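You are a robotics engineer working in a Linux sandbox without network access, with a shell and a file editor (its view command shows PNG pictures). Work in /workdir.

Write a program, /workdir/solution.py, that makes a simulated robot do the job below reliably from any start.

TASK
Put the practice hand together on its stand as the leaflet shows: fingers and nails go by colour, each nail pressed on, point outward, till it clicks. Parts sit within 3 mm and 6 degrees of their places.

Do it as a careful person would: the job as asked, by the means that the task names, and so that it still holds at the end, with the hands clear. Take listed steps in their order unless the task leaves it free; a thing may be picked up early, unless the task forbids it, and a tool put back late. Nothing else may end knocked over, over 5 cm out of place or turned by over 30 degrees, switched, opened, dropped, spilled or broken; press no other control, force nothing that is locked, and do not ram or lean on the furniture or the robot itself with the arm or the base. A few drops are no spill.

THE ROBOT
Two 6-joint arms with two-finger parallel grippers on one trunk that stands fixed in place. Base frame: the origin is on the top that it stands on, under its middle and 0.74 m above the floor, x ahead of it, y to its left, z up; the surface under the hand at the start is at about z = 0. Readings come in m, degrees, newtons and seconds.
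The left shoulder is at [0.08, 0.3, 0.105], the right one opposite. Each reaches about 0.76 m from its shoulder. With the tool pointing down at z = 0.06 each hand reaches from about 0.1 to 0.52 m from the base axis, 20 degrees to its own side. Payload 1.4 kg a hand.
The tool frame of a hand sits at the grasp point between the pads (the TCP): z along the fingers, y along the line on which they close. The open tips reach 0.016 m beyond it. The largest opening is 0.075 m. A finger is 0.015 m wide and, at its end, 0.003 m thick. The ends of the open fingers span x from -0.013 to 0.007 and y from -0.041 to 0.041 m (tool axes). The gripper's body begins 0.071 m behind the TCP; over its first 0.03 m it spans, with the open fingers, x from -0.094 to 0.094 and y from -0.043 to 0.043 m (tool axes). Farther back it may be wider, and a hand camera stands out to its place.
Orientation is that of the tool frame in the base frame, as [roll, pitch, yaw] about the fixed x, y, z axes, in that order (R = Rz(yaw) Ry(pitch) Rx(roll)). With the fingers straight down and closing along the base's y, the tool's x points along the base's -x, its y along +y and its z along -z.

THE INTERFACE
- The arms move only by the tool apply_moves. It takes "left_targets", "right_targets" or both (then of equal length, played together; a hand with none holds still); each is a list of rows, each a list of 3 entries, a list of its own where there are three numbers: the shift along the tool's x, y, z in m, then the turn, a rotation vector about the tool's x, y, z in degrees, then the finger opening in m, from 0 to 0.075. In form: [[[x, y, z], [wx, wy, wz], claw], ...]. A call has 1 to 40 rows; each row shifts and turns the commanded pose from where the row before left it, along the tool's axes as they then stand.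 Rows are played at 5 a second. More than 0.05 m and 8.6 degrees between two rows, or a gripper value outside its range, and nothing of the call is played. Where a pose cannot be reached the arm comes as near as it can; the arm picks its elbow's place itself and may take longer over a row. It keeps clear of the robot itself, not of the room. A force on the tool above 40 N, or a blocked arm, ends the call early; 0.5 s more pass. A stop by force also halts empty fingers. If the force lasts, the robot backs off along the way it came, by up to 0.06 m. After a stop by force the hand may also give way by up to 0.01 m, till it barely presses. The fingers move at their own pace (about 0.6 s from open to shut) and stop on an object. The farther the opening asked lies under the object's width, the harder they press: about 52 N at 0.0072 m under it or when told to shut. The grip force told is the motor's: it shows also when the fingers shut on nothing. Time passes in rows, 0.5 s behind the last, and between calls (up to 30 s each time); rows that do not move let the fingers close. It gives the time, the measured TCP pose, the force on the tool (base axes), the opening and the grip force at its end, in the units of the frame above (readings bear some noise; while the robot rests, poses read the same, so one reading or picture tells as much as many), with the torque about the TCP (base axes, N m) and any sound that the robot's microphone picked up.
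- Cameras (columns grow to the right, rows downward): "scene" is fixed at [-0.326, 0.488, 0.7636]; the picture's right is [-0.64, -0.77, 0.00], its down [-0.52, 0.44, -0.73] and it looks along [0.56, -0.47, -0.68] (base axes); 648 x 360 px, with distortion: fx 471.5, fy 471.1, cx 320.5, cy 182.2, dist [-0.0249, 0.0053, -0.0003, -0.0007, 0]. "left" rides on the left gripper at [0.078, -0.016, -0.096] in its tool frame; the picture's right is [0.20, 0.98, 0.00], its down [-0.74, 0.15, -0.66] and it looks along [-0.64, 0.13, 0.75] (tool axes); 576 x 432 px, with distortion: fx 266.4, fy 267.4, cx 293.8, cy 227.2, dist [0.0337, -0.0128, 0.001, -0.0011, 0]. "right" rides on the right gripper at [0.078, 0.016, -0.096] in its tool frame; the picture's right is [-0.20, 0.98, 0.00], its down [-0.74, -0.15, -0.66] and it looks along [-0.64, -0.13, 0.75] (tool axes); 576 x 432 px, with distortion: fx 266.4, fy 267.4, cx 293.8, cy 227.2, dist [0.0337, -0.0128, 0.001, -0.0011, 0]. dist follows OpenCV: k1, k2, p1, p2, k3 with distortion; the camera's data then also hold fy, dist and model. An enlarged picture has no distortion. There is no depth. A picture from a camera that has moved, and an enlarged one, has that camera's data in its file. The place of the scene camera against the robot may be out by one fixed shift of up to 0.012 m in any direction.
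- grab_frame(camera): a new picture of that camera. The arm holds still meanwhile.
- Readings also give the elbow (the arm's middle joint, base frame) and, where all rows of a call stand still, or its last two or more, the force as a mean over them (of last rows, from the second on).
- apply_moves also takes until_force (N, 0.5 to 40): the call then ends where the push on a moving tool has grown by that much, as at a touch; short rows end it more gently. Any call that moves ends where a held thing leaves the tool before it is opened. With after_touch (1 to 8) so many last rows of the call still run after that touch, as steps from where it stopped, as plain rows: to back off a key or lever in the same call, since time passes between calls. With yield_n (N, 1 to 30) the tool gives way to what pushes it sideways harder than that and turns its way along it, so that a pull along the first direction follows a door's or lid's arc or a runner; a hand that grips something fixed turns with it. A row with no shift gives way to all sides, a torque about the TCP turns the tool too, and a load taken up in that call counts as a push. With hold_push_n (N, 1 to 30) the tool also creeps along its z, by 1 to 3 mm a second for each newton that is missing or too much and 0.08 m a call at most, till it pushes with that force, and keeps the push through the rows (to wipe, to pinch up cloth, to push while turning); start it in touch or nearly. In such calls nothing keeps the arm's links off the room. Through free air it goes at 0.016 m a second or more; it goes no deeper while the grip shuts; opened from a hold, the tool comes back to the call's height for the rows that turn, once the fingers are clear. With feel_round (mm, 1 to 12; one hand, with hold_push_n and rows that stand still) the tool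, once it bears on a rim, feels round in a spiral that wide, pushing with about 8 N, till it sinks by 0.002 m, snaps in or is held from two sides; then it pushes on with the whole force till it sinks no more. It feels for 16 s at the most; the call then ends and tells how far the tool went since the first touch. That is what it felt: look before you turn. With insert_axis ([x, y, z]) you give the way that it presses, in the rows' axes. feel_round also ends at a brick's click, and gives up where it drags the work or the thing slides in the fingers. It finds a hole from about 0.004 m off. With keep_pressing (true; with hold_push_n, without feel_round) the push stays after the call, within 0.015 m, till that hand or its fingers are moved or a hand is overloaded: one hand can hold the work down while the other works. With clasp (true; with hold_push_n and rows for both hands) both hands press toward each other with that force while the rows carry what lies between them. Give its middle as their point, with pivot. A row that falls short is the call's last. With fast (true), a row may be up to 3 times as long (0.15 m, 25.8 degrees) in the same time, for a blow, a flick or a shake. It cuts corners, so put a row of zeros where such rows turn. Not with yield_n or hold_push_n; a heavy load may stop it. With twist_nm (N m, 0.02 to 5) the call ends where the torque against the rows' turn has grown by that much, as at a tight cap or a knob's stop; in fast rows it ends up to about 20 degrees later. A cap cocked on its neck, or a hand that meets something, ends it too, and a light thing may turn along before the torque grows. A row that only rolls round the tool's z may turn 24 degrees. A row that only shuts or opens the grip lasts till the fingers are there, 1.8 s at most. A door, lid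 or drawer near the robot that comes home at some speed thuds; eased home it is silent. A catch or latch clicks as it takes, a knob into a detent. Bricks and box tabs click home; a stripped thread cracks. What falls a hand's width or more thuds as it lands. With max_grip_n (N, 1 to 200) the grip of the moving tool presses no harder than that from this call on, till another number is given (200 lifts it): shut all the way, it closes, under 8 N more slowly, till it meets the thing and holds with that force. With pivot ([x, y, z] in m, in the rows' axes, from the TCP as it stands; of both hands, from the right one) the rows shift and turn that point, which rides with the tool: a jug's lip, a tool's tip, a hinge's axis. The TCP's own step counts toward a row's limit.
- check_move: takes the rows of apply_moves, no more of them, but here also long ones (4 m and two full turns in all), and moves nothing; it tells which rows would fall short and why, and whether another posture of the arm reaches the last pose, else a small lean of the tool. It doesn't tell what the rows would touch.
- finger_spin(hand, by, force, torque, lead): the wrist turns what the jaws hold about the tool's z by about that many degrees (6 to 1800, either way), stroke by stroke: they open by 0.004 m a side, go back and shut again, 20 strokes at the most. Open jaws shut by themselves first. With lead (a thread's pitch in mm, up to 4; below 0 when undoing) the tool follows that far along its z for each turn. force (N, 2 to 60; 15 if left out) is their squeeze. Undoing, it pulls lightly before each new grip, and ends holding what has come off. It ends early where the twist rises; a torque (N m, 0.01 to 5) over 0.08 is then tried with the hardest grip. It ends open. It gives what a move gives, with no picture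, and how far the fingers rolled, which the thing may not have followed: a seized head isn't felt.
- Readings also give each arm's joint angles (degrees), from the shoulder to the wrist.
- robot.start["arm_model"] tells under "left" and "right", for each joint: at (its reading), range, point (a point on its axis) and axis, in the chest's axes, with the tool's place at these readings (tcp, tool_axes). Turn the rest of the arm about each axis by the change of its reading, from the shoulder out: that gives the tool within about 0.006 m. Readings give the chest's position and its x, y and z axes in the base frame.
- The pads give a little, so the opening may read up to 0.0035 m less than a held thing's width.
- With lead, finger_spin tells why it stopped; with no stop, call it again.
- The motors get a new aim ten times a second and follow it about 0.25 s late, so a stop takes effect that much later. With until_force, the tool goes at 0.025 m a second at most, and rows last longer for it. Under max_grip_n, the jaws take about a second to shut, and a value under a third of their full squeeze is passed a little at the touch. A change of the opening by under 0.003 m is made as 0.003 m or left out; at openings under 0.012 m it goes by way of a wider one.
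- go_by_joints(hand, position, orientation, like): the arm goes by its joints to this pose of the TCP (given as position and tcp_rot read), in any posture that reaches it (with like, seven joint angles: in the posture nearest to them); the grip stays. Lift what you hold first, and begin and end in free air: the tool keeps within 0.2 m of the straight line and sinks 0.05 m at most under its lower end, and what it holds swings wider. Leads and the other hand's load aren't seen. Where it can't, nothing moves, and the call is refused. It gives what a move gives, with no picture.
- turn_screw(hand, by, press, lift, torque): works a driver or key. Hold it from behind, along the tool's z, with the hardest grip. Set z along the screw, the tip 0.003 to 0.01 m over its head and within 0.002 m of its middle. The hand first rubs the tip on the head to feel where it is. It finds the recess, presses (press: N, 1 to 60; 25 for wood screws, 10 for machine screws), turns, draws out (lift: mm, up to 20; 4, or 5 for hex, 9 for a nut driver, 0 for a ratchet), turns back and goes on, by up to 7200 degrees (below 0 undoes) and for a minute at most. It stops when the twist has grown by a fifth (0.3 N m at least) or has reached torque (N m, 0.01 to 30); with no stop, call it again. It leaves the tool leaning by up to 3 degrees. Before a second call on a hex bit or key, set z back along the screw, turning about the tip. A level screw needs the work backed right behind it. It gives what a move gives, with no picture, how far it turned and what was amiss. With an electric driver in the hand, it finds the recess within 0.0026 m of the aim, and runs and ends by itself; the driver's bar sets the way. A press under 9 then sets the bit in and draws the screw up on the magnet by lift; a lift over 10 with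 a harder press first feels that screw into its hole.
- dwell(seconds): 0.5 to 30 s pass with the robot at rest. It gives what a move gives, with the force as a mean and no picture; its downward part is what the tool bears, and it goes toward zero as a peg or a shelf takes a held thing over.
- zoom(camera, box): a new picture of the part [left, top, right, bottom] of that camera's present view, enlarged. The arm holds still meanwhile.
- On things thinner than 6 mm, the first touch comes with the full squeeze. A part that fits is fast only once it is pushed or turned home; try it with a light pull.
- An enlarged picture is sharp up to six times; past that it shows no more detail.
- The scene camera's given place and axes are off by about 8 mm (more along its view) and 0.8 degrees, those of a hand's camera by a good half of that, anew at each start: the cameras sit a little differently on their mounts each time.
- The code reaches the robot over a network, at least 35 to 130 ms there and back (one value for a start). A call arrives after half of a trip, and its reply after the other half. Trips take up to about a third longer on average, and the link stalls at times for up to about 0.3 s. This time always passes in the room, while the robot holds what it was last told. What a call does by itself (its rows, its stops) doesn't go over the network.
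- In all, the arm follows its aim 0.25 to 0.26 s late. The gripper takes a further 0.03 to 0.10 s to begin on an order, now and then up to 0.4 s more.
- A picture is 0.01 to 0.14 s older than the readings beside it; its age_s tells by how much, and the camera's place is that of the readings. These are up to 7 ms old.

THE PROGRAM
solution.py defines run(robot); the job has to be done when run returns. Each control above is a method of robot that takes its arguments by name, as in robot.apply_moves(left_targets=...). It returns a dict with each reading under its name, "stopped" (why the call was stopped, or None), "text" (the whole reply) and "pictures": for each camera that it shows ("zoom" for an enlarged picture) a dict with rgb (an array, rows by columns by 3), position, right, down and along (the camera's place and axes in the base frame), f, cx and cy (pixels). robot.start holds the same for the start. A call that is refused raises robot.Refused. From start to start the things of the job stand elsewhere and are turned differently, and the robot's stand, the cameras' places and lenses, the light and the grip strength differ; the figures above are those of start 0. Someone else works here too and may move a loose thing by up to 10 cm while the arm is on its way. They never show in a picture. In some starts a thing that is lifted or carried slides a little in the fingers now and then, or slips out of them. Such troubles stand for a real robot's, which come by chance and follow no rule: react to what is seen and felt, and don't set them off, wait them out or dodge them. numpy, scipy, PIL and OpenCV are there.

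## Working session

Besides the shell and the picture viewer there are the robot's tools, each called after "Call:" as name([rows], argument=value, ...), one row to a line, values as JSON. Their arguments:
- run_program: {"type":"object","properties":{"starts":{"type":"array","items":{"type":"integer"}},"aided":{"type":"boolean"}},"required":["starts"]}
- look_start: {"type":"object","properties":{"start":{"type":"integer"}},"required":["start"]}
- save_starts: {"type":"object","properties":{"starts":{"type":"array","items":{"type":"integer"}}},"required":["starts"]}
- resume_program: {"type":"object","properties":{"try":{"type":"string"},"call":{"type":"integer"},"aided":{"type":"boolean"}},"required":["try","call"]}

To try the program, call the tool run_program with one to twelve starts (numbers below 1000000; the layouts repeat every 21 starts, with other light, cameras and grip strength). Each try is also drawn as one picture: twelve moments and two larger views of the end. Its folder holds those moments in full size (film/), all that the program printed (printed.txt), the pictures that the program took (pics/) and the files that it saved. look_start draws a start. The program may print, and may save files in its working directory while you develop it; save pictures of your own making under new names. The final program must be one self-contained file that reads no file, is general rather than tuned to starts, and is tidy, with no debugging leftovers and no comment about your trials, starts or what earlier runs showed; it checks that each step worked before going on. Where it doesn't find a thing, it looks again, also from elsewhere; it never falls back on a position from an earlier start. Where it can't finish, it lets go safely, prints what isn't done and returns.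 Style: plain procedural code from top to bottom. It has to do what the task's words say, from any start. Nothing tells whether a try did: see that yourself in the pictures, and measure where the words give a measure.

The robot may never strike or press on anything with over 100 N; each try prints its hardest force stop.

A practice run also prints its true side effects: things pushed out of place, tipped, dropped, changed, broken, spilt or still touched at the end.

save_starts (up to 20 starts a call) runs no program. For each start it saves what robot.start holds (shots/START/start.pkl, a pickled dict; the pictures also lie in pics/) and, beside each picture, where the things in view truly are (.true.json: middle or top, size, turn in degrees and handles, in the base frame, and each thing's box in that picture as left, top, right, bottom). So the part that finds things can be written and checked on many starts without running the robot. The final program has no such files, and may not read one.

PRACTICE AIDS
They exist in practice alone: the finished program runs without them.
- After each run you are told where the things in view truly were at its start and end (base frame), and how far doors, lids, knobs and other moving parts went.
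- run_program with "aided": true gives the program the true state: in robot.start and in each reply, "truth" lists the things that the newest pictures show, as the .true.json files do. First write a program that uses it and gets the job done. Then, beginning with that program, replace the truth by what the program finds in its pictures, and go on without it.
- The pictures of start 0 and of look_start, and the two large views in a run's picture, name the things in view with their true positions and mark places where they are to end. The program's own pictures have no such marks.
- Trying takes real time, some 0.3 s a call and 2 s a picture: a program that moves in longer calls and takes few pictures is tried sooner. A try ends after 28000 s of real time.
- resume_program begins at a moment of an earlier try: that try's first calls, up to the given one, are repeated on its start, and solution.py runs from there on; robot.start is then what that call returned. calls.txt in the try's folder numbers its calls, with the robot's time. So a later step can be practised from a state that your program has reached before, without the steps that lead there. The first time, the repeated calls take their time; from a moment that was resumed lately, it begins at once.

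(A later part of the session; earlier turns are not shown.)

```bash
cd /workdir && cat src/86* src/90* src/95* && cat ex.py hx.py
```

```text
# ---------------------------------------------------------------- parts that lie badly

def turn_over(job, plan, body):
    """Pick up a nail that lies on its back by its tab, and hand it to the other arm, which takes it as usual."""
    turns, tilts, leans = combinations((-90, 90), np.arange(-27, 28, 9), (-8, 0, 8))
    pinches = shift(0, TAB_MIDDLE * MM, -MM) @ spin(Y, np.pi) @ jaw_poses(turns * DEG, tilts * DEG, leans * DEG, 0.01)
    costs = np.array([strain(plan.room, arm, body, body.pose @ pinches) for arm in job.arms])
    giver, pinch = cheapest(job, costs + (tilts / 20) ** 2 + (leans / 16) ** 2, pinches)
    pick(job, giver, body, pinch, TAB_WIDTH * MM)
    hand_over(job, plan, giver)


def meeting(job, plan, giver, taker):
    """Where a held nail can change hands, low over the table, and the grasp by which it is then taken."""
    body, count = giver.load, 30000
    places = job.random.uniform((0.2, -0.12, 0.04), (0.5, 0.12, 0.12), (count, 3))
    poses = nudged(shift(*places.T), np.c_[0 * places, Rotation.random(count, random_state=job.random).as_rotvec()])
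    q = readings_for(giver, poses @ np.array([inverse(body.pose), inverse(body.pose) @ shift(z=-STANDOFF)])[:, None])
    usable = joint_room(q).min(0) > 6 * DEG
    usable[usable] = clearance(plan.room, giver, q[0, usable], 0.01, wide=True)[1] > 0.025
    poses = poses[usable]
    facing = (body.pose @ plan.grasps)[:, Z, Z]
    suits = (facing < np.cos(125 * DEG)) & (np.abs(plan.grasps[:, Z, Y]) < 0.01)
    grasps, costs = plan.grasps[suits], plan.held[job.arms.index(taker)][suits] + 2 * facing[suits]
    q = readings_for(taker, poses[:, None] @ np.array([grasps, grasps @ shift(z=-STANDOFF)])[:, None])
    usable = joint_room(q).min(0) > 6 * DEG
    usable[usable] = clearance(plan.room, taker, q[0, usable], 0.025, wide=True)[1] > 0.025
    costs = np.where(usable, costs + 25 * poses[:, None, Z, 3], np.inf)
    if not np.isfinite(costs).any():
        raise Setback("the hands cannot meet")
    pose, grasp = np.unravel_index(costs.argmin(), costs.shape)
    return poses[pose], grasps[grasp]


def hand_over(job, plan, giver):
    body, taker = giver.load, other_arm(job, giver)
    pose, grasp = meeting(job, plan, giver, taker)
    travel(job, giver, readings_for(giver, pose @ inverse(body.pose)))
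    check_load(job, giver)
    taker.grip = opening_for(HANDLING["nail"].width)
    travel(job, taker, readings_for(taker, place_of(body) @ grasp @ shift(z=-STANDOFF)))
    for back in (0.025, 0.001):
        expect(job, taker, body)
        glide(job, taker, place_of(body) @ grasp @ shift(z=-back), 0.006)
    look_at(job, taker.camera, body)
    home_in(job, taker, PAD, carry(place_of(body) @ grasp, [PAD])[0], 0.5 * MM)
    take_hold(job, taker, body, HANDLING["nail"].width)
    giver.load = None
    set_opening(job, giver, opening_for(TAB_WIDTH * MM))
    glide(job, giver, tool_pose(giver) @ shift(z=-STANDOFF), 0.006)
    check_load(job, taker)


def route_from(job, room, start):
    """Points along which the palm can slide over bare table until it is well within an arm's reach."""
    points, step = map_points(COARSE), round(COARSE / FINE)
    space = cv2.distanceTransform(((room.heights == 0) & job.table).astype(np.uint8), cv2.DIST_L2, 5)[::step, ::step] * FINE
    tolls = 1 + (np.maximum(0.13 - space, 0) / 0.012) ** 2
    away = np.min([length(points - arm.base * (1, 1, 0)) for arm in job.arms], 0)
    arrival = 5 * tolls + 3000 * np.maximum(np.abs(away - 0.36) - 0.11, 0)
    moves = np.argwhere(disc(2.3)[1]) - 2
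    costs = arrival
    for _ in range(40):
        options = np.array([np.roll(costs, -move, (0, 1)) + tolls * length(move) + 0.01 for move in moves])
        costs = np.minimum(arrival, options.min(0))
    cells = [np.array(cells_of(start, COARSE))]
    while costs[tuple(cells[-1])] < arrival[tuple(cells[-1])] and len(cells) < 40:
        cells.append(cells[-1] + moves[options[:, cells[-1][0], cells[-1][1]].argmin()])
    return (np.array(cells) - cells[0]) * COARSE @ np.eye(2, 3)


def hook_tools(room, arm, points):
    """Tool poses that keep a corner of the shut jaws at points, as upright as the arm can for as many as it can."""
    turns, tilts, leans = combinations(np.arange(-120, 121, 15) * DEG, np.array([-35, -25, -15]) * DEG, np.arange(-60, 61, 5) * DEG)
    bearings = np.arctan2(*(points - arm.base).T[[Y, X]])
    stances = spin(Z, turns) @ spin(X, leans) @ DOWN @ spin(Y, tilts) @ shift(*-CORNER)
    tools = (shift(*points.T) @ spin(Z, bearings))[:, None] @ stances
    q = readings_for(arm, np.stack([tools, raised(tools, 0.02)]))
    usable = joint_room(q).min(0) > 2 * DEG
    usable[usable] = clearance(room, arm, q[0, usable], 0.0)[0] > 6 * MM
    counts = np.cumprod(usable, 0).sum(0)
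    costs = np.arccos(-stances[:, Z, Z]) + tilts - 0.1 * np.minimum(counts, 8) + 9 * (counts < 2)
    best = costs.argmin()
    return costs[best], tools[:counts[best], best]


def drag(job, plan, body):
    """Hook a corner of the jaws into a hole of a palm that no grasp reaches, and draw it nearer."""
    route = route_from(job, plan.room, body.pose[:3, 3])[:9]
    hollows = [(0, y, PALM_TOP - 2) for y in HOLES] + [(x, y, PALM_TOP - 5) for x, y, _ in SOCKETS.values()]
    options = []
    for hollow in np.array(hollows) * MM:
        for arm in job.arms:
            cost, tools = hook_tools(plan.room, arm, carry(body.pose, [hollow]) + route)
            options.append((cost + 4 * length(hollow) + 0.1 * job.setbacks * job.random.uniform(), arm, hollow, tools))
    _, arm, hollow, tools = min(options, key=lambda option: option[0])
    if len(tools) < 2:
        raise Setback(f"the {body.name} is out of reach")
    say('drag', arm.side, hollow * 1000, len(tools), euler(tools[0]), joints_for(arm.base, tools[0]) / DEG, route[len(tools) - 1] * 1000)
    hold = inverse(body.pose) @ tools[0]
    reach_down(job, arm, body, hold, 0.0, 5 * MM)
    tools = body.pose @ hold @ inverse(tools[0]) @ tools
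    sink(job, arm, 5 * MM)
    push(job, arm, [tool_pose(arm)] * 2, CORNER, -H.force * UP)
    say('touch', mmdeg(step_between(tools[0], tool_pose(arm))), tr(body))
    for start, end in zip(tools, tools[1:]):
        push(job, arm, line_between(start, end, 0.006), CORNER, H.pull * unit((end - start)[:3, 3]) - H.force * UP)
        say('dragging', mmdeg(step_between(end, tool_pose(arm))), spot_at(arm, CORNER) * 1000, tr(body))
    push(job, arm, [tool_pose(arm)] * 2, CORNER, 0 * UP)
    body.pose, body.seen = shift(*(spot_at(arm, CORNER) - carry(body.pose, [hollow])[0])[:2]) @ body.pose, False
    rise(job, arm, 0.03)

# ---------------------------------------------------------------- the job

def new_camera(job, name):
    picture = job.robot.start["pictures"][name]
    camera = new_body(job, name, "camera")
    camera.focal, camera.centre = picture["f"], np.array([picture["cx"], picture["cy"]])
    camera.size = np.array(picture["rgb"].shape[1::-1], float)
    camera.nominal = picture_pose(picture)
    return camera


def new_arm(job, side, base):
    start = job.robot.start
    read = read_pose(start, side)
    opening = float(np.clip(start[side + "_opening"], 0, WIDE_OPEN))
    q = joints_for(np.array(base), read)
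    arm = Record(side=side, base=np.array(base), q=q, aim=q, lags=np.outer((-1, 1), FRICTION_BAND), play=0.0,
                 errors=np.r_[USUAL_BIAS, np.zeros(6), BASE_PLAY], opening=opening, grip=opening, load=None,
                 slots=claim_slots(job, np.r_[BIAS_SPREAD, SLACK_SPREAD, 0.06 * DEG]), width=0.0, misses=0)
    arm.jaws = new_body(job, side + " jaws", "jaws")
    assume(job, arm.jaws, np.eye(4), np.zeros(6), arm)
    arm.camera = new_camera(job, side)
    arm.camera.nominal = inverse(read) @ arm.camera.nominal
    assume(job, arm.camera, arm.camera.nominal, spread(5, 5, 5, 0.4, 0.4, 0.4), arm)
    return arm


def new_job(robot):
    job = Record(robot=robot, covariance=np.zeros((0, 0)), bodies=[], clicks=0, setbacks=0,
                 random=np.random.default_rng(0))
    job.known = np.ones(map_points(FINE).shape[:2], bool)
    job.arms = [new_arm(job, "left", (0.06, 0.3, 0.105)), new_arm(job, "right", (0.06, -0.3, 0.105))]
    job.scene = new_camera(job, "scene")
    assume(job, job.scene, job.scene.nominal, spread(10, 10, 10, 0.7, 0.7, 0.7))
    job.trunk = new_body(job, "trunk", "trunk", trunk_shape())
    job.trunk.pose = np.eye(4)
    job.leaflet = new_body(job, "leaflet", "leaflet", leaflet_shape())
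    job.stand = new_body(job, "stand", "stand", stand_shape())
    job.holder = new_body(job, "tip holder", "holder", holder_shape())
    job.palm = new_body(job, "palm", "palm", palm_shape())
    job.fingers = [new_body(job, colour + " finger", "finger", finger_shape(colour), colour) for colour in COLOURS]
    job.nails = [new_body(job, colour + " nail", "nail", nail_shape(colour), colour) for colour in COLOURS]
    job.palm.parent, job.palm.seat = job.stand, seat_on_stand()
    for finger, nail in zip(job.fingers, job.nails):
        finger.parent, finger.seat = job.palm, seat_on_palm(finger.colour)
        nail.parent, nail.seat = finger, seat_on_finger(nail.colour)
    job.parts = [job.palm] + job.fingers + job.nails
    return job



def advance(job, body):
    """Take the next step with a part. True once it is seen in its place."""
    for each in (body.parent, body):
        if not each.seen and not each.hand:
            find(job, each)
    offset = offset_of(body)
    body.seated = not body.hand and length(offset[:2]) < 4 * MM and offset[Z] < 6.5 * MM and length(offset[3:5]) < 14 * DEG
    body.clicked &= body.seated
    say('advance', body.name, mmdeg(offset), 'seated', body.seated, 'clicked', body.clicked, tr(body))
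    if body.seated and body.kind == "nail" and not body.clicked:
        press_home(job, body)
    elif body.seated and body.kind == "finger" and abs(offset[5]) > 2 * DEG:
        straighten(job, body)
    elif body.seated and (body.clicked or offset[Z] < 3 * MM):
        return True
    else:
        move(job, body)
    return False


def move(job, body):
    plan = plan_for(job, body)
    if not body.hand and body.pose[Z, Z] < -0.5 and body.kind == "nail":
        turn_over(job, plan, body)
    elif not body.hand:
        costs = pick_costs(job, plan, body, body.pose)
        if not np.isfinite(costs).any() and body.kind == "palm":
            drag(job, plan, body)
            return
        arm, grasp = cheapest(job, costs, plan.grasps)
        say('pick', arm.side, euler(grasp), 'cost %.1f' % costs.min())
        pick(job, arm, body, grasp, HANDLING[body.kind].width)
    elif (body.pose[Z, Z] > 0) and body.kind == "nail":
        hand_over(job, plan, body.hand)
    deliver(job, plan, body.hand)


def recover(job):
    """Free the hands from whatever they touch."""
    for arm in job.arms:
        if tool_pose(arm)[Z, 3] < 0.08:
            if arm.load is None and arm.grip == 0:
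                set_opening(job, arm, arm.opening + 8 * MM)
            rise(job, arm, 0.03)


def install(job, body):
    job.setbacks = 0
    for _ in range(14):
        try:
            if advance(job, body):
                return True
        except Setback as setback:
            say('SETBACK', setback)
            job.setbacks += 1
            try:
                recover(job)
            except Setback as setback:
                say('SETBACK', setback)
    return False
from hx import *
import hx,traceback
def begin(robot):
    job=new_job(Spy(robot))
    say('leaflet',H.truth['leaflet']['centre'],H.truth['leaflet']['yaw'])
    for a in job.arms:
        follow(job,a,sweep(a,a.q,np.r_[a.q[0],LOOKOUT[1:]]));calibrate_camera(job,a)
        pass_through(job,a,[PERCH,PERCH+(np.sign(a.base[Y])*25*DEG,0,0,0,0,0)])
    snap(job,job.scene)
    say('leaflet',H.truth['leaflet']['centre'],H.truth['leaflet']['yaw'])
    for a in job.arms:snap(job,a.camera)
    for b in [job.leaflet,job.stand,job.holder]+job.parts:
        if tname(b) in H.truth:assume(job,b,tpose(b),spread(3,3,.3,.3,.3,2) if b.kind!='nail' else spread(3,3,1,3,3,3));b.seen=True
    for n in job.nails:
        if H.truth[tname(n)]['tilt']!=24 or H.truth[tname(n)]['centre'][2]>.007:n.seen=False
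    hull_table(job)
    for a in job.arms[::-1]:
        near=sorted(job.fingers,key=lambda b:abs(length(b.pose[:2,3]-a.base[:2])-.33))[:2]
        tour(job,a,near+near+[job.stand])
    say('leaflet',H.truth['leaflet']['centre'],H.truth['leaflet']['yaw'])
    return job
def tour(job,a,bs,dist=.22):
    park(job,other_arm(job,a));used=[]
    for b in bs:
        d=take_vantage(job,a,corners_of(b),dist,used)
        if d is not None:used.append(d);look_at(job,a.camera,b)
def identify(job,a,b,n=3):
    o=H.truth[tname(b)];c=np.array(o['centre']);gs=[]
    for k,r in enumerate(rests_of(b)):
        for t in (0,np.pi):
            P=spin(Z,o['yaw']*DEG+t)@r;P[:3,3]=c;gs.append(Record(pose=P,score=0,tag='%d/%d'%(k,t)))
    used=[];save=H.save
    for k in range(n):
        d=take_vantage(job,a,c[None],.18,used,40*DEG);used+=[d]*(d is not None);assume(job,b,gs[0].pose,spread(3,3,3,10,10,10))
        v=view_of(job,a.camera,corners_of(b),.012);H.save=False;H.quiet=True
        try_guesses(job,v,b,gs,spread(2,2,2,8,8,8) if k==0 else spread(1.5,1.5,1.5,4,4,4));H.save=save;H.quiet=False
        say('guesses',b.name,[(g.tag,round(g.score,2)) for g in gs[:5]])
        assume(job,b,gs[0].pose,spread(2,2,2,3,3,3));observe(job,v,b)
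    say('identified',b.name,euler(b.pose),tr(b))
def find(job,b):
    if not hasattr(job.robot.r,'w'):snap(job,job.scene)
    a=min(job.arms,key=lambda a:abs(length(tpose(b)[:2,3]-a.base[:2])-.33)+(a.load is not None));park(job,other_arm(job,a))
    if b.kind=='nail':identify(job,a,b,2)
    else:assume(job,b,tpose(b),spread(3,3,.3,.3,.3,2));tour(job,a,[b,b],.28)
    b.seen=True
hx.find=find
def do(job,parts):
    for b in parts:
        try:ok=install(job,b)
        except Exception:say('EXC',traceback.format_exc()[-900:]);return
        say('DONE' if ok else 'FAILED',b.name,toff(b));checkpoint(job)
        if not ok:return
"dev harness: the program's source plus logging"
import glob,os,sys,time,pickle
SRC=os.environ.get('SRC','/workdir/src')
exec(compile(''.join(open(f).read() for f in sorted(glob.glob(SRC+'/*.py'))),'/workdir/v/all.py','exec'),globals())
np.set_printoptions(precision=1,suppress=True,linewidth=200)
H=Record(calls=0,n=0,truth={},t=0,log=None,save=True,views=[],quiet=False,force=6,pull=2)
def say(*a):
    if H.log is None:H.log=open('log.txt','w')
    print('[%.0f]'%H.t,*a,file=H.log,flush=True)
def mmdeg(v):return np.r_[v[:3]/MM,v[3:]/DEG]
class Spy:
    def __init__(s,r):s.r=r;s.start=r.start;s.Refused=r.Refused;s.note(r.start)
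    def note(s,r):
        for o in r.get('truth') or []:H.truth[o['name']]=o
        H.t=r.get('t',H.t);return r
    def __getattr__(s,k):
        def f(**kw):
            H.calls+=1;r=s.note(getattr(s.r,k)(**kw))
            if r.get('stopped'):say('STOPPED',r['stopped'])
            for l in r['text'].split('\n'):
                if not l.startswith(('left_','right_','t:','chest','left joints allow','right joints allow')) and k not in('zoom','grab_frame') and l.strip() and l!=r.get('stopped'):say('TEXT',l[:200])
            return r
        return f
def overlay(job,view,body,pose,col=(0,255,255),im=None):
    if im is None:im=np.ascontiguousarray((255*view.image[:,:,::-1]**.75).astype(np.uint8))
    line=outline(job,view,body,pose)
    for u in project(view,carry(pose,line.points)):cv2.circle(im,tuple(int(round(x*8)) for x in u),9,col,-1,cv2.LINE_AA,3)
    return im
_fit=fit_outline
def fit_outline(job,view,body,expected,prior,start=None):
    f=_fit(job,view,body,expected,prior,start)
    if H.quiet:return f
    H.n+=1
    if f:say('fit',H.n,view.camera.name,body.name,'m%.2f n%d s%.1f'%(f.match,f.count,f.surprise),mmdeg(step_between(view.pose@expected,view.pose@f.pose)))
    else:say('fit',H.n,view.camera.name,body.name,None)
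    if H.save:
        im=overlay(job,view,body,expected,(255,0,0))
        if f:overlay(job,view,body,f.pose,im=im)
        cv2.imwrite('f%03d.jpg'%H.n,im)
        if f and H.save==2:pickle.dump(dict(image=(view.image*255+.5).astype(np.uint8),focal=view.focal,centre=view.centre,size=view.size,pose=view.pose,name=body.name,rel=f.pose,match=f.match,held=body.hand is not None),open('f%03d.pkl'%H.n,'wb'))
    return f
def snap(job,camera,points=None,margin=.02):
    v=take_view(job,camera) if points is None else view_of(job,camera,np.array(points),margin);H.n+=1
    cv2.imwrite('f%03d.jpg'%H.n,(255*v.image[:,:,::-1]**.75).astype(np.uint8));say('snap',H.n);return v
def tname(b):return {'stand':'hand stand','holder':'tip holder','palm':'practice palm','leaflet':'leaflet'}.get(b.kind) or b.colour+(' almond nail' if b.kind=='nail' else ' ball thumb' if b.colour=='red' else ' ball finger')
def tpose(b):
    o=H.truth[tname(b)];T=shift(*o['centre'])@spin(Z,o['yaw']*DEG)
    if b.kind=='nail':return T@(spin(X,-o['tilt']*DEG) if o['tilt']<35 else spin(Y,o['tilt']*DEG))
    T=T@shift(z=-o['size'][2]/2)
    if b.kind=='palm':return T@shift(.0072,.0029)
    if b.kind=='finger':return T@shift(0,-o['size'][1]/2+.0064)
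    return T
def tdiff(b):return mmdeg(step_between(tpose(b),place_of(b)))

def jump(job,arm,T):
    q=readings_for(arm,T);assert joint_room(q)>-.05,q/DEG
    return follow(job,arm,sweep(arm,arm.q,q))
def _pack(v,job):
    if isinstance(v,Record):
        for i,a in enumerate(job.arms):
            if v is a:return ('@arm',i)
        for i,b in enumerate(job.bodies):
            if v is b:return ('@body',i)
        return ('@rec',{k:_pack(x,job) for k,x in vars(v).items() if not callable(x)})
    if isinstance(v,list):return [_pack(x,job) for x in v]
    if isinstance(v,dict):return {k:_pack(x,job) for k,x in v.items() if k not in('pictures','arm_model')}
    return v
def _unpack(v,job):
    if isinstance(v,tuple) and len(v)==2 and isinstance(v[0],str) and v[0][:1]=='@':
        return job.arms[v[1]] if v[0]=='@arm' else job.bodies[v[1]] if v[0]=='@body' else Record(**_unpack(v[1],job))
    if isinstance(v,list):return [_unpack(x,job) for x in v]
    if isinstance(v,dict):return {k:_unpack(x,job) for k,x in v.items()}
    return v
def checkpoint(job):
    d=lambda r,skip:{k:_pack(v,job) for k,v in vars(r).items() if k not in skip}
    pickle.dump(dict(job=d(job,('robot','bodies','arms')),arms=[d(a,()) for a in job.arms],bodies=[d(b,('shape',)) for b in job.bodies],truth=H.truth,n=H.n),open('ck%d.pkl'%H.calls,'wb'));say('CHECKPOINT',H.calls)
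def restore(robot,path):
    s=pickle.load(open('/workdir/runs/'+path,'rb'))
    job=new_job(Record(start=pickle.load(open('/workdir/shots/0/start.pkl','rb'))));job.robot=robot and Spy(robot)
    for r,d in zip([job]+job.arms+job.bodies,[s['job']]+s['arms']+s['bodies']):vars(r).update(_unpack(d,job))
    H.truth=s['truth'];H.n=s['n'];H.calls=int(path.split('ck')[-1][:-4]);return job
def hull_table(job):
    pts=[corners_of(b) for b in job.parts+[job.stand,job.holder] if b.pose is not None]+[np.array([[.06,.4,0],[.06,-.4,0],[0,0,0]])]
    r,c=cells_of(np.vstack(pts),FINE);m=np.zeros(map_points(FINE).shape[:2],np.uint8)
    cv2.fillConvexPoly(m,cv2.convexHull(np.c_[c,r].astype(np.int32)),1);job.table=cv2.dilate(m,disc(25)[1])>0
def tr(b):
    o=H.truth[tname(b)];return 'T %s yaw %d tilt %d'%(np.array(o['centre'])*1000,o['yaw'],o['tilt'])
def euler(P):return np.r_[P[:3,3]/MM,Rotation.from_matrix(P[:3,:3]).as_euler('ZXY',degrees=True)]
def toff(b):
    if b.parent is None:return ''
    o=H.truth[tname(b)];S=tpose(b.parent)@b.seat;P=tpose(b)
    return 'TRUE off %s tilt %d'%(mmdeg(step_between(np.eye(4),inverse(S)@P))[[0,1,2,5]],o['tilt'])
```

```bash
cd /workdir && cat solution.py mock.py lg.sh off.py; (time python3 mock.py 19 20 1) 2>&1 | tail -8
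```

```text
import sys; sys.path.insert(0,'/workdir')
from ex import *
def run(robot):
    job=begin(robot);checkpoint(job)
    do(job,job.parts)
"a kinematic stand-in for the robot, with perfect sight: smoke tests only"
from hx import *
import hx,off
_press=press
class Mock:
    class Refused(Exception):pass
    def __init__(s,n):
        s.w=off.offline(n,False);s.start=dict(s.w.robot.start);s.start['truth']=list(H.truth.values());s.t=0
        s.T={a.side:read_pose(s.start,a.side) for a in s.w.arms};s.open={'left':.075,'right':.075};s.held={};s.heard=''
        s.by={b.name:b for b in s.w.bodies}
        for b in s.w.parts:
            if b.kind=='nail' and 100>H.truth[tname(b)]['tilt']>35:b.pose=shift(*b.pose[:2,3])@spin(Z,heading(b.pose))@NAIL_AT_REST
        hx._fit=s.fit;H.save=False;hx.STIFFNESS=np.full(6,1e9);hx.press=lambda job,arm,spot,forces:(_press(job,arm,spot,forces)[0] or max(forces)>10,0)
    def arm(s,side):return s.w.arms[side=='right']
    def reply(s):
        r=dict(stopped=None,text='',t=s.t,heard=s.heard);s.heard=''
        for k,T in s.T.items():
            r[k+'_position']=T[:3,3];r[k+'_tcp_rot']=Rotation.from_matrix(T[:3,:3]).as_euler('xyz',degrees=True);r[k+'_opening']=s.open[k]
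        for b in s.w.parts:
            o=H.truth[tname(b)];c=b.pose
            if b.kind!='nail':c=c@inverse(inverse(shift(*o['centre'])@spin(Z,o['yaw']*DEG))@tpose(b))
            o['centre']=list(c[:3,3]);o['yaw']=heading(c)/DEG
        return r
    def apply_moves(s,**kw):
        for side in s.T:
            rows=kw.get(side+'_targets',[]);assert len(rows)<=40,len(rows);a=s.arm(side)
            for d,w,g in rows:
                assert length(np.array(d))<=.05 and length(np.array(w))<=8.6 and 0<=g<=.075
                old=tool_pose(a);s.T[side]=s.T[side]@nudged(np.eye(4),np.r_[d,np.array(w)*DEG]);a.q=joints_for(a.base,s.T[side]);s.t+=.2
                assert np.isfinite(a.q).all();T=tool_pose(a)
                if side in s.held:
                    b,rel=s.held[side];b.pose=T@rel
                    if g>s.open[side]:
                        del s.held[side]
                        if s.held:s.open[side]=g;continue
                        e=step_between(b.parent.pose@b.seat,b.pose)
                        if length(e[:2])<.004:b.pose=b.parent.pose@b.seat;s.heard='snap'*(b.kind=='nail')
                        else:b.pose=shift(*b.pose[:2,3])@spin(Z,heading(b.pose))@rests_of(b)[0]
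                    else:continue
                p=carry(T,[PAD])
                if g<.002 and s.open[side]>.009 and s.open[side]<.07:
                    b=min(s.w.parts,key=lambda b:gap_to_shape(b,carry(inverse(b.pose),p))[0])
                    if gap_to_shape(b,carry(inverse(b.pose),p))[0]<.005:
                        s.held[side]=(b,inverse(T)@b.pose);s.open[side]=.002 if b.kind=='nail' and s.held[side][1][2,2]>0 else HANDLING[b.kind].width;continue
                if g<.002:
                    for b in s.w.parts:
                        if gap_to_shape(b,carry(inverse(b.pose)@old,[TIP]))[0]<.005:b.pose=shift(*(carry(T,[TIP])-carry(old,[TIP]))[0,:2])@b.pose
                s.open[side]=g
        return s.reply()
    def zoom(s,camera,box):
        c=s.by[camera];P=c.nominal if camera=='scene' else s.T[camera]@c.nominal;k=c.size[0]/(box[2]-box[0]);r=s.reply()
        r['pictures']={'zoom':dict(rgb=np.zeros((int(c.size[1]),int(c.size[0]),3),np.uint8),position=P[:3,3],right=P[:3,0],down=P[:3,1],along=P[:3,2],f=c.focal*k,cx=(c.centre[0]-box[0])*k,cy=(c.centre[1]-box[1])*k)}
        return r
    def fit(s,job,view,body,expected,prior,start=None):
        pose=inverse(place_of(s.by[view.camera.name]))@place_of(s.by[body.name]);n=len(outline(job,view,body,pose).points)
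        if n<12:return None
        e=step_between(expected,pose)
        return Record(pose=pose,seen=pose,information=np.diag(1/spread(.2,.2,.5,.5,.5,.5)**2),surprise=min(np.sqrt(e@np.linalg.solve(prior,e)),3),match=1,count=n,quality=1-length(e[3:]))
if __name__=='__main__':
    import runpy;os.makedirs('/workdir/v/mock',exist_ok=True);os.chdir('/workdir/v/mock')
    for n in sys.argv[1:]:
        H.log=open('log%s.txt'%n,'w');H.calls=0;t=time.time();m=Mock(int(n));runpy.run_path('/workdir/solution.py')['run'](m)
        print(n,'calls',H.calls,'robot s %d'%m.t,'cpu %d'%(time.time()-t),''.join('+' if length(step_between(b.parent.pose@b.seat,b.pose))<1e-6 else '-' for b in m.w.parts),flush=True)
#!/bin/bash
# short view of a log
grep -v "] fit\|] snap\|dragging\|CHECKPOINT\|] guesses\|] shut\|leaflet \[" runs/$1/log.txt | cut -c1-${3:-150} | sed 's/seated False clicked False //' | sed -n "${2:-1,200}p"
"offline jobs built from the saved starts and their truth"
from hx import *
import json,hx
def all_truth(lay):
    T={}
    for f in sorted(glob.glob('/workdir/shots/*/pics/000_*.true.json')):
        if int(f.split('/')[3])%21==lay:
            for o in json.load(open(f))['things']:T[o['name']]=o
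    extra='/workdir/v/truth%d.json'%lay
    if os.path.exists(extra):
        for o in json.load(open(extra)):T.setdefault(o['name'],o)
    return T
def offline(s,parked=True):
    job=new_job(Record(start=pickle.load(open(f'/workdir/shots/{s}/start.pkl','rb'))));H.truth=all_truth(s%21)
    for b in job.bodies:
        if b.shape is not None and b.kind!='trunk':
            if tname(b) in H.truth:assume(job,b,tpose(b),spread(1,1,1,1,1,1))
            else:print(s,'missing',b.name)
    if parked:
        for a in job.arms:a.q=a.aim=PERCH+(np.sign(a.base[Y])*25*DEG,0,0,0,0,0)
    return job
19 calls 388 robot s 307 cpu 17 +++++++++++
20 calls 447 robot s 400 cpu 22 +++++++++++
1 calls 536 robot s 487 cpu 29 +++++++++++

real	1m9.344s
user	1m28.536s
sys	0m1.734s
```

Call:
run_program(starts=[19,20,1], aided=true)

```text
start 19: the program ran to its end; ended at 706 s after 617 calls; force stops 0; side effects: none; picture: runs/030_start19/film.png
truly, at the start (base frame, m): hand stand middle [0.288, 0.171, 0.015], turned 88.0 degrees; practice palm middle [0.299, 0.395, 0.011], turned 114.0 degrees; red ball thumb middle [0.144, -0.15, 0.008], turned -74.0 degrees; yellow ball finger middle [0.303, -0.005, 0.008], turned -71.0 degrees; green ball finger middle [0.264, -0.318, 0.008], turned 0.0 degrees; blue ball finger middle [0.172, -0.007, 0.008], turned 72.0 degrees; purple ball finger middle [0.237, -0.184, 0.008], turned 124.0 degrees; red almond nail middle [0.266, -0.104, 0.006], turned 94.0 degrees; yellow almond nail middle [0.358, -0.319, 0.006], turned 8.0 degrees; green almond nail middle [0.343, -0.063, 0.02], turned 90.0 degrees; blue almond nail middle [0.418, -0.084, 0.006], turned -7.0 degrees; purple almond nail middle [0.245, -0.238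, 0.006], turned 53.0 degrees; tip holder middle [0.347, -0.155, 0.01], turned 90.0 degrees; leaflet middle [0.598, 0.039, 0.133], turned -77.0 degrees; tall glass middle [0.69, -0.449, 0.075], turned -90.0 degrees
truly, at the end (base frame, m): hand stand middle [0.288, 0.171, 0.015], turned 88.0 degrees; practice palm middle [0.331, 0.17, 0.023], turned 88.0 degrees; red ball thumb middle [0.307, 0.111, 0.02], turned 147.0 degrees; yellow ball finger middle [0.238, 0.137, 0.02], turned 108.0 degrees; green ball finger middle [0.218, 0.191, 0.026], turned -78.0 degrees; blue ball finger middle [0.172, -0.007, 0.008], turned 72.0 degrees; purple ball finger middle [0.237, -0.184, 0.008], turned 124.0 degrees; red almond nail middle [0.266, -0.104, 0.006], turned 94.0 degrees; yellow almond nail middle [0.358, -0.319, 0.006], turned 8.0 degrees; green almond nail middle [0.343, -0.063, 0.02], turned 90.0 degrees; blue almond nail middle [0.418, -0.084, 0.006], turned -7.0 degrees; purple almond nail middle [0.245, -0.238, 0.006], turned 53.0 degrees; tip holder middle [0.347, -0.155, 0.01], turned 90.0 degrees; leaflet middle [0.598, 0.039, 0.133], turned -77.0 degrees

start 20: the program ran to its end; ended at 897 s after 807 calls; force stops 0; side effects: none; picture: runs/030_start20/film.png
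truly, at the start (base frame, m): hand stand middle [0.323, -0.007, 0.015], turned 90.0 degrees; practice palm middle [0.327, 0.226, 0.011], turned 9.0 degrees; red ball thumb middle [0.429, -0.23, 0.008], turned 6.0 degrees; yellow ball finger middle [0.132, -0.167, 0.008], turned 166.0 degrees; green ball finger middle [0.207, -0.424, 0.008], turned -59.0 degrees; blue ball finger middle [0.126, -0.044, 0.008], turned 177.0 degrees; purple ball finger middle [0.224, -0.272, 0.008], turned 109.0 degrees; red almond nail middle [0.281, -0.179, 0.006], turned 110.0 degrees; yellow almond nail middle [0.209, -0.341, 0.006], turned 135.0 degrees; green almond nail middle [0.348, -0.144, 0.006], turned -30.0 degrees; blue almond nail middle [0.24, -0.191, 0.006], turned -75.0 degrees; purple almond nail middle [0.287, -0.246, 0.006], turned 22.0 degrees; tip holder middle [0.35, -0.272, 0.01], turned 90.0 degrees; leaflet middle [0.6, -0.039, 0.133], turned -91.0 degrees; tall glass middle [0.69, -0.549, 0.075], turned -90.0 degrees; art brush middle [0.697, -0.568, 0.126], turned -72.0 degrees
truly, at the end (base frame, m): hand stand middle [0.273, -0.004, 0.015], turned 89.0 degrees; practice palm middle [0.315, -0.004, 0.023], turned 88.0 degrees; red ball thumb middle [0.293, -0.064, 0.02], turned 150.0 degrees; yellow ball finger middle [0.286, 0.155, 0.008], turned -44.0 degrees; green ball finger middle [0.207, -0.424, 0.008], turned -59.0 degrees; blue ball finger middle [0.126, -0.044, 0.008], turned 177.0 degrees; purple ball finger middle [0.224, -0.272, 0.008], turned 109.0 degrees; red almond nail middle [0.281, -0.179, 0.006], turned 110.0 degrees; yellow almond nail middle [0.209, -0.341, 0.006], turned 135.0 degrees; green almond nail middle [0.348, -0.144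, 0.006], turned -30.0 degrees; blue almond nail middle [0.24, -0.191, 0.006], turned -75.0 degrees; purple almond nail middle [0.287, -0.246, 0.006], turned 22.0 degrees; leaflet middle [0.6, -0.039, 0.133], turned -91.0 degrees; tip holder middle [0.35, -0.272, 0.01], turned 90.0 degrees

start 1: the program ran to its end; ended at 496 s after 387 calls; force stops 0; side effects: ph palm is still touched; picture: runs/030_start1/film.png
truly, at the start (base frame, m): hand stand middle [0.508, -0.066, 0.015], turned 9.0 degrees; practice palm middle [0.712, 0.081, 0.011], turned -6.0 degrees; red ball thumb middle [0.04, 0.122, 0.008], turned -101.0 degrees; yellow ball finger middle [0.3, 0.124, 0.008], turned 8.0 degrees; green ball finger middle [0.092, -0.014, 0.008], turned -22.0 degrees; blue ball finger middle [0.352, 0.148, 0.008], turned 15.0 degrees; purple ball finger middle [0.226, 0.085, 0.008], turned 3.0 degrees; red almond nail middle [0.336, 0.011, 0.006], turned -155.0 degrees; yellow almond nail middle [0.176, 0.032, 0.006], turned 51.0 degrees; green almond nail middle [0.377, 0.07, 0.006], turned 52.0 degrees; blue almond nail middle [0.277, -0.236, 0.006], turned 4.0 degrees; purple almond nail middle [0.203, -0.147, 0.006], turned 79.0 degrees; leaflet middle [0.58, -0.344, 0.133], turned 175.0 degrees; tip holder middle [0.245, -0.047, 0.01], turned 0.0 degrees
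truly, at the end (base frame, m): hand stand middle [0.508, -0.066, 0.015], turned 9.0 degrees; practice palm middle [0.511, -0.107, 0.069], turned 9.0 degrees; red ball thumb middle [0.04, 0.122, 0.008], turned -101.0 degrees; yellow ball finger middle [0.3, 0.124, 0.008], turned 8.0 degrees; green ball finger middle [0.092, -0.014, 0.008], turned -22.0 degrees; blue ball finger middle [0.352, 0.148, 0.008], turned 15.0 degrees; purple ball finger middle [0.226, 0.085, 0.008], turned 3.0 degrees; red almond nail middle [0.336, 0.011, 0.006], turned -155.0 degrees; yellow almond nail middle [0.176, 0.032, 0.006], turned 51.0 degrees; green almond nail middle [0.377, 0.07, 0.006], turned 52.0 degrees; blue almond nail middle [0.277, -0.236, 0.006], turned 4.0 degrees; purple almond nail middle [0.203, -0.147, 0.006], turned 79.0 degrees; leaflet middle [0.58, -0.344, 0.133], turned 175.0 degrees; tip holder middle [0.245, -0.047, 0.01], turned 0.0 degrees
```

```bash
cd /workdir && ./lg.sh 030_start19 1,100 170
```

```text
[74] advance palm [225.4  54.6 -12.9  -0.1   0.3  28.8] T [299. 395.  11.] yaw 114 tilt 0
[74] pick left [ -0.  -44.6  18.9 -90.    0.  171. ] cost 0.2
[85] deliver [  1.9 -44.4  19.8 -89.6  -1.4 171.1] seat 0.1 rest 1.3 [297. 391.]
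[85] peek palm 0.02 best 109 0.49
[107] set in [ 1.1  3.7  3.3  5.8 -0.7 -0.5] TRUE off [-0.7 -0.2  1.  -1. ] tilt 1
[110] advance palm [ 0.6  2.  -0.2  2.1  0.5 -0.4] seated True clicked False T [331. 170.  23.] yaw 87 tilt 0
[110] DONE palm TRUE off [-0.7 -0.2  0.  -1. ] tilt 0
[110] advance red finger [ 12.8 344.4 -21.1   1.8   2.6 138.8] T [ 144. -150.    8.] yaw -74 tilt 0
[110] pick left [   0.    30.7   18.6   90.     0.  -171. ] cost 0.1
[128] deliver [   0.1   31.2   15.5   89.8   -0.7 -171.3] seat 0.2 rest 1.2 [  79. -125.]
[128] peek red finger 0.89 best 0 0.89
[156] set in [ 0.3 -0.2  0.5  0.1 -0.8 -0.3] TRUE off [ 1.1  0.6 -0.5 -0.2] tilt 2
[160] advance red finger [ 0.5 -0.9  2.  -0.2 -0.6 -0.7] seated True clicked False T [307. 111.  20.] yaw 149 tilt 0
[160] DONE red finger TRUE off [ 1.1  0.6 -0.5 -0.2] tilt 0
[160] advance yellow finger [-154.8   55.2  -13.2    0.9    3.4  179.7] T [303.  -5.   8.] yaw -71 tilt 0
[160] pick left [   0.    41.6   18.6   90.     0.  -171. ] cost 0.2
[174] deliver [  -0.1   42.1   18.2   90.2    0.9 -172. ] seat 0.1 rest 1.3 [255. -19.]
[174] peek yellow finger 0.68 best 0 0.68
[198] set in [-0.2 -2.1  3.2 -0.3  0.2 -0.1] TRUE off [ 0.3  1.1  0.5 -0.2] tilt 2
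[201] advance yellow finger [ 0.5 -2.6  5.7 -1.1 -2.4  0.1] seated True clicked False T [237. 137.  20.] yaw 109 tilt 0
[201] pick left [   0.    41.6   18.6   90.     0.  -171. ] cost 0.2
[211] deliver [  -0.2   42.1   20.    90.     0.3 -171. ] seat 0.1 rest 1.4 [307.  31.]
[211] peek yellow finger 0.74 best 0 0.74
[235] set in [  0.4   0.6  19.5 -11.9   1.   -0. ] TRUE off [ 1.3  4.   7.5 -0.2] tilt 12
[235] SETBACK the yellow finger did not go in
[237] advance yellow finger [  1.5   1.6  49.  -11.9   1.1  -0.1] T [233. 138.  58.] yaw 109 tilt 12
[237] deliver [ -0.3  40.3  20.8  90.3  -0.5 178. ] seat 0.2 rest 1.5 [305.  31.]
[246] advance yellow finger [-117.1    1.3  -10.3   -1.5   -0.2   23.9] T [281.  12.   8.] yaw 133 tilt 0
[246] pick left [   0.    41.6   18.6   90.     0.  -171. ] cost 0.1
[255] deliver [   0.2   40.9   19.5   89.6   -0.2 -170.2] seat 0.1 rest 1.3 [321.  11.]
[255] peek yellow finger 0.81 best 0 0.81
[275] set in [ 0.7 -0.8 -0.2  0.9 -0.8 -0.9] TRUE off [ 1.6  0.5 -0.5 -1.2] tilt 1
[279] advance yellow finger [ 1.3 -1.9  3.1 -0.6 -3.7 -0.9] seated True clicked False T [237. 139.  20.] yaw 108 tilt 0
[279] pick left [   0.    41.6   18.6   90.     0.  -171. ] cost 0.2
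[288] deliver [  -0.3   41.5   18.7   90.7    0.3 -171.5] seat 0.1 rest 1.4 [303.  35.]
[288] peek yellow finger 0.72 best 0 0.72
[312] set in [ 0.5 -2.1  2.5  0.8 -0.3  0.4] TRUE off [ 1.2  0.8 -0.5 -0.2] tilt 3
[316] advance yellow finger [ 1.1 -3.2  5.9 -0.8 -2.   0.7] seated True clicked False T [237. 137.  20.] yaw 110 tilt 0
[316] pick left [   0.    41.6   18.6   90.     0.  -171. ] cost 0.2
[324] deliver [  -0.3   40.    20.7   89.    -0.3 -171.9] seat 0.1 rest 1.5 [197.  23.]
[324] peek yellow finger 0.80 best 0 0.80
[340] set in [ 1.1 -2.2  3.1  0.2 -0.8 -0.5] TRUE off [ 0.3 -0.1 -0.5 -1.2] tilt 1
[344] advance yellow finger [ 1.3 -3.   5.4 -0.5 -2.6 -0.6] seated True clicked False T [237. 138.  20.] yaw 108 tilt 0
[344] pick left [  -2.2   41.6   19.6   90.    -8.  -171. ] cost 0.2
[352] deliver [  -2.3   41.5   21.5   90.5   -9.5 -171.1] seat 0.0 rest 1.5 [219.  19.]
[352] peek yellow finger 0.84 best 0 0.84
[376] set in [-0.8 -2.  11.9 -6.7  1.1 -0.9] TRUE off [ 0.9 -0.1  3.5 -0.2] tilt 5
[376] SETBACK the yellow finger did not go in
[377] advance yellow finger [-1.1 -1.6 42.4 -6.7  1.1 -1. ] T [237. 137.  54.] yaw 109 tilt 5
[377] deliver [  -2.6   40.    21.5   90.1  -11.4 -177.3] seat 0.1 rest 1.5 [257.  29.]
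[386] advance yellow finger [-106.6   48.    -8.6   -1.3    3.7  -13.5] T [223.  29.   8.] yaw 96 tilt 0
[386] pick left [  -2.3   43.    19.8   90.    -8.  -162. ] cost 0.2
[396] deliver [  -0.9   42.2   21.1   90.3   -5.2 -161.9] seat 0.1 rest 1.3 [261.  15.]
[396] peek yellow finger 0.95 best 0 0.95
[421] set in [ 2.7 -1.6 15.7 -4.1 -1.1 -0.8] TRUE off [ 2.8  1.1 12.5 -1.2] tilt 6
[421] SETBACK the yellow finger did not go in
[423] advance yellow finger [ 3.3 -1.8 44.5 -4.1 -1.1 -1. ] T [237. 141.  61.] yaw 108 tilt 6
[423] deliver [  -0.7   42.2   21.    90.6   -4.1 -163.3] seat 0.1 rest 1.5 [137. 123.]
[432] advance yellow finger [ 19.3 133.5 -11.7  -0.4   0.6  56.6] T [129.  89.   8.] yaw 166 tilt 0
[432] pick left [   0.    41.6   18.6   90.     0.  -171. ] cost 0.1
[442] deliver [   0.2   41.2   19.2   90.4    0.7 -169.7] seat 0.1 rest 1.3 [ 99. 115.]
[442] peek yellow finger 0.85 best 0 0.85
[468] set in [ 0.3  0.1 -0.7  1.2 -0.6 -0.2] TRUE off [ 0.9 -0.1 -0.5 -0.2] tilt 1
[471] advance yellow finger [ 1.1 -1.1  2.4 -0.1 -3.4  0.1] seated True clicked False T [237. 138.  20.] yaw 109 tilt 0
[471] DONE yellow finger TRUE off [ 0.9 -0.1 -0.5 -0.2] tilt 0
[471] advance green finger [-524.8    0.2  -14.8   -0.7   -1.1  -89.7] T [ 264. -318.    8.] yaw 0 tilt 0
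[471] pick right [   0.    48.2   18.8   90.     0.  -162. ] cost 0.3
[494] deliver [  -0.5   47.7   17.1   89.9   -1.7 -160.8] seat 0.1 rest 1.2 [ 255. -363.]
[494] peek green finger 0.77 best 0 0.77
[520] TEXT right hand out of reach, approached as far as the arm can: row 1 (row 1: the arm would meet the robot's body; short by 0.013 m and 2.0 degrees)
[522] set in [ 0.1 -1.   2.5 -0.2 -0.5  0.3] TRUE off [ 0.2 -1.1  2.5 -0.5] tilt 4
[526] advance green finger [-2.  -5.2 11.3 -1.9  2.3 -0.8] T [227. 171.  20.] yaw 91 tilt 0
[526] pick right [   0.    48.2   18.8   90.     0.  -162. ] cost 0.2
[528] DESYNC right [ 0.3  2.5 -1.6  1.5 -0.9  0.3] at [  83.9   49.5   39.6   83.1   18.5 -100.1]
[540] deliver [   1.1   49.3   15.7   86.1   -6.9 -164.9] seat 0.3 rest 1.5 [227.  39.]
[540] peek green finger 0.77 best 0 0.77
[546] STOPPED stopped in row 1 (right hand): the held thing left the tool; the commanded pose is now the measured one
[546] SETBACK the green finger slipped out of the jaws
[568] advance green finger [  14.5   88.     3.7   -0.2   -1.6 -167.8] T [218. 191.  26.] yaw -78 tilt 145
[568] pick left [  0.   45.3  18.   90.    0.  180. ] cost 1.1
[571] SETBACK the green finger is not where it was
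[582] advance green finger [  14.5   88.     3.7   -0.2   -1.6 -167.8] T [218. 191.  26.] yaw -78 tilt 145
[582] pick left [  0.   45.3  18.   90.    0.  180. ] cost 1.1
[585] SETBACK the green finger is not where it was
[594] advance green finger [  14.5   88.     3.7   -0.2   -1.6 -167.8] T [218. 191.  26.] yaw -78 tilt 145
[594] pick left [   0.    48.2   18.8   90.     0.  -162. ] cost 1.1
[598] SETBACK the green finger is not where it was
[605] advance green finger [  14.5   88.     3.7   -0.2   -1.6 -167.8] T [218. 191.  26.] yaw -78 tilt 145
[605] pick left [ -0.   43.8  18.9  90.    0.  171. ] cost 1.1
[608] SETBACK the green finger is not where it was
[617] advance green finger [  14.5   88.     3.7   -0.2   -1.6 -167.8] T [218. 191.  26.] yaw -78 tilt 145
[617] pick left [  0.   45.3  18.   90.    0.  180. ] cost 1.1
[620] SETBACK the green finger is not where it was
[626] advance green finger [  14.5   88.     3.7   -0.2   -1.6 -167.8] T [218. 191.  26.] yaw -78 tilt 145
[626] pick left [ -0.   43.8  18.9  90.    0.  171. ] cost 1.1
[629] SETBACK the green finger is not where it was
[636] advance green finger [  14.5   88.     3.7   -0.2   -1.6 -167.8] T [218. 191.  26.] yaw -78 tilt 145
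[636] pick left [  0.   45.3  18.   90.    0.  180. ] cost 1.1
[642] SETBACK the green finger is not where it was
[649] advance green finger [  14.5   88.     3.7   -0.2   -1.6 -167.8] T [218. 191.  26.] yaw -78 tilt 145
```

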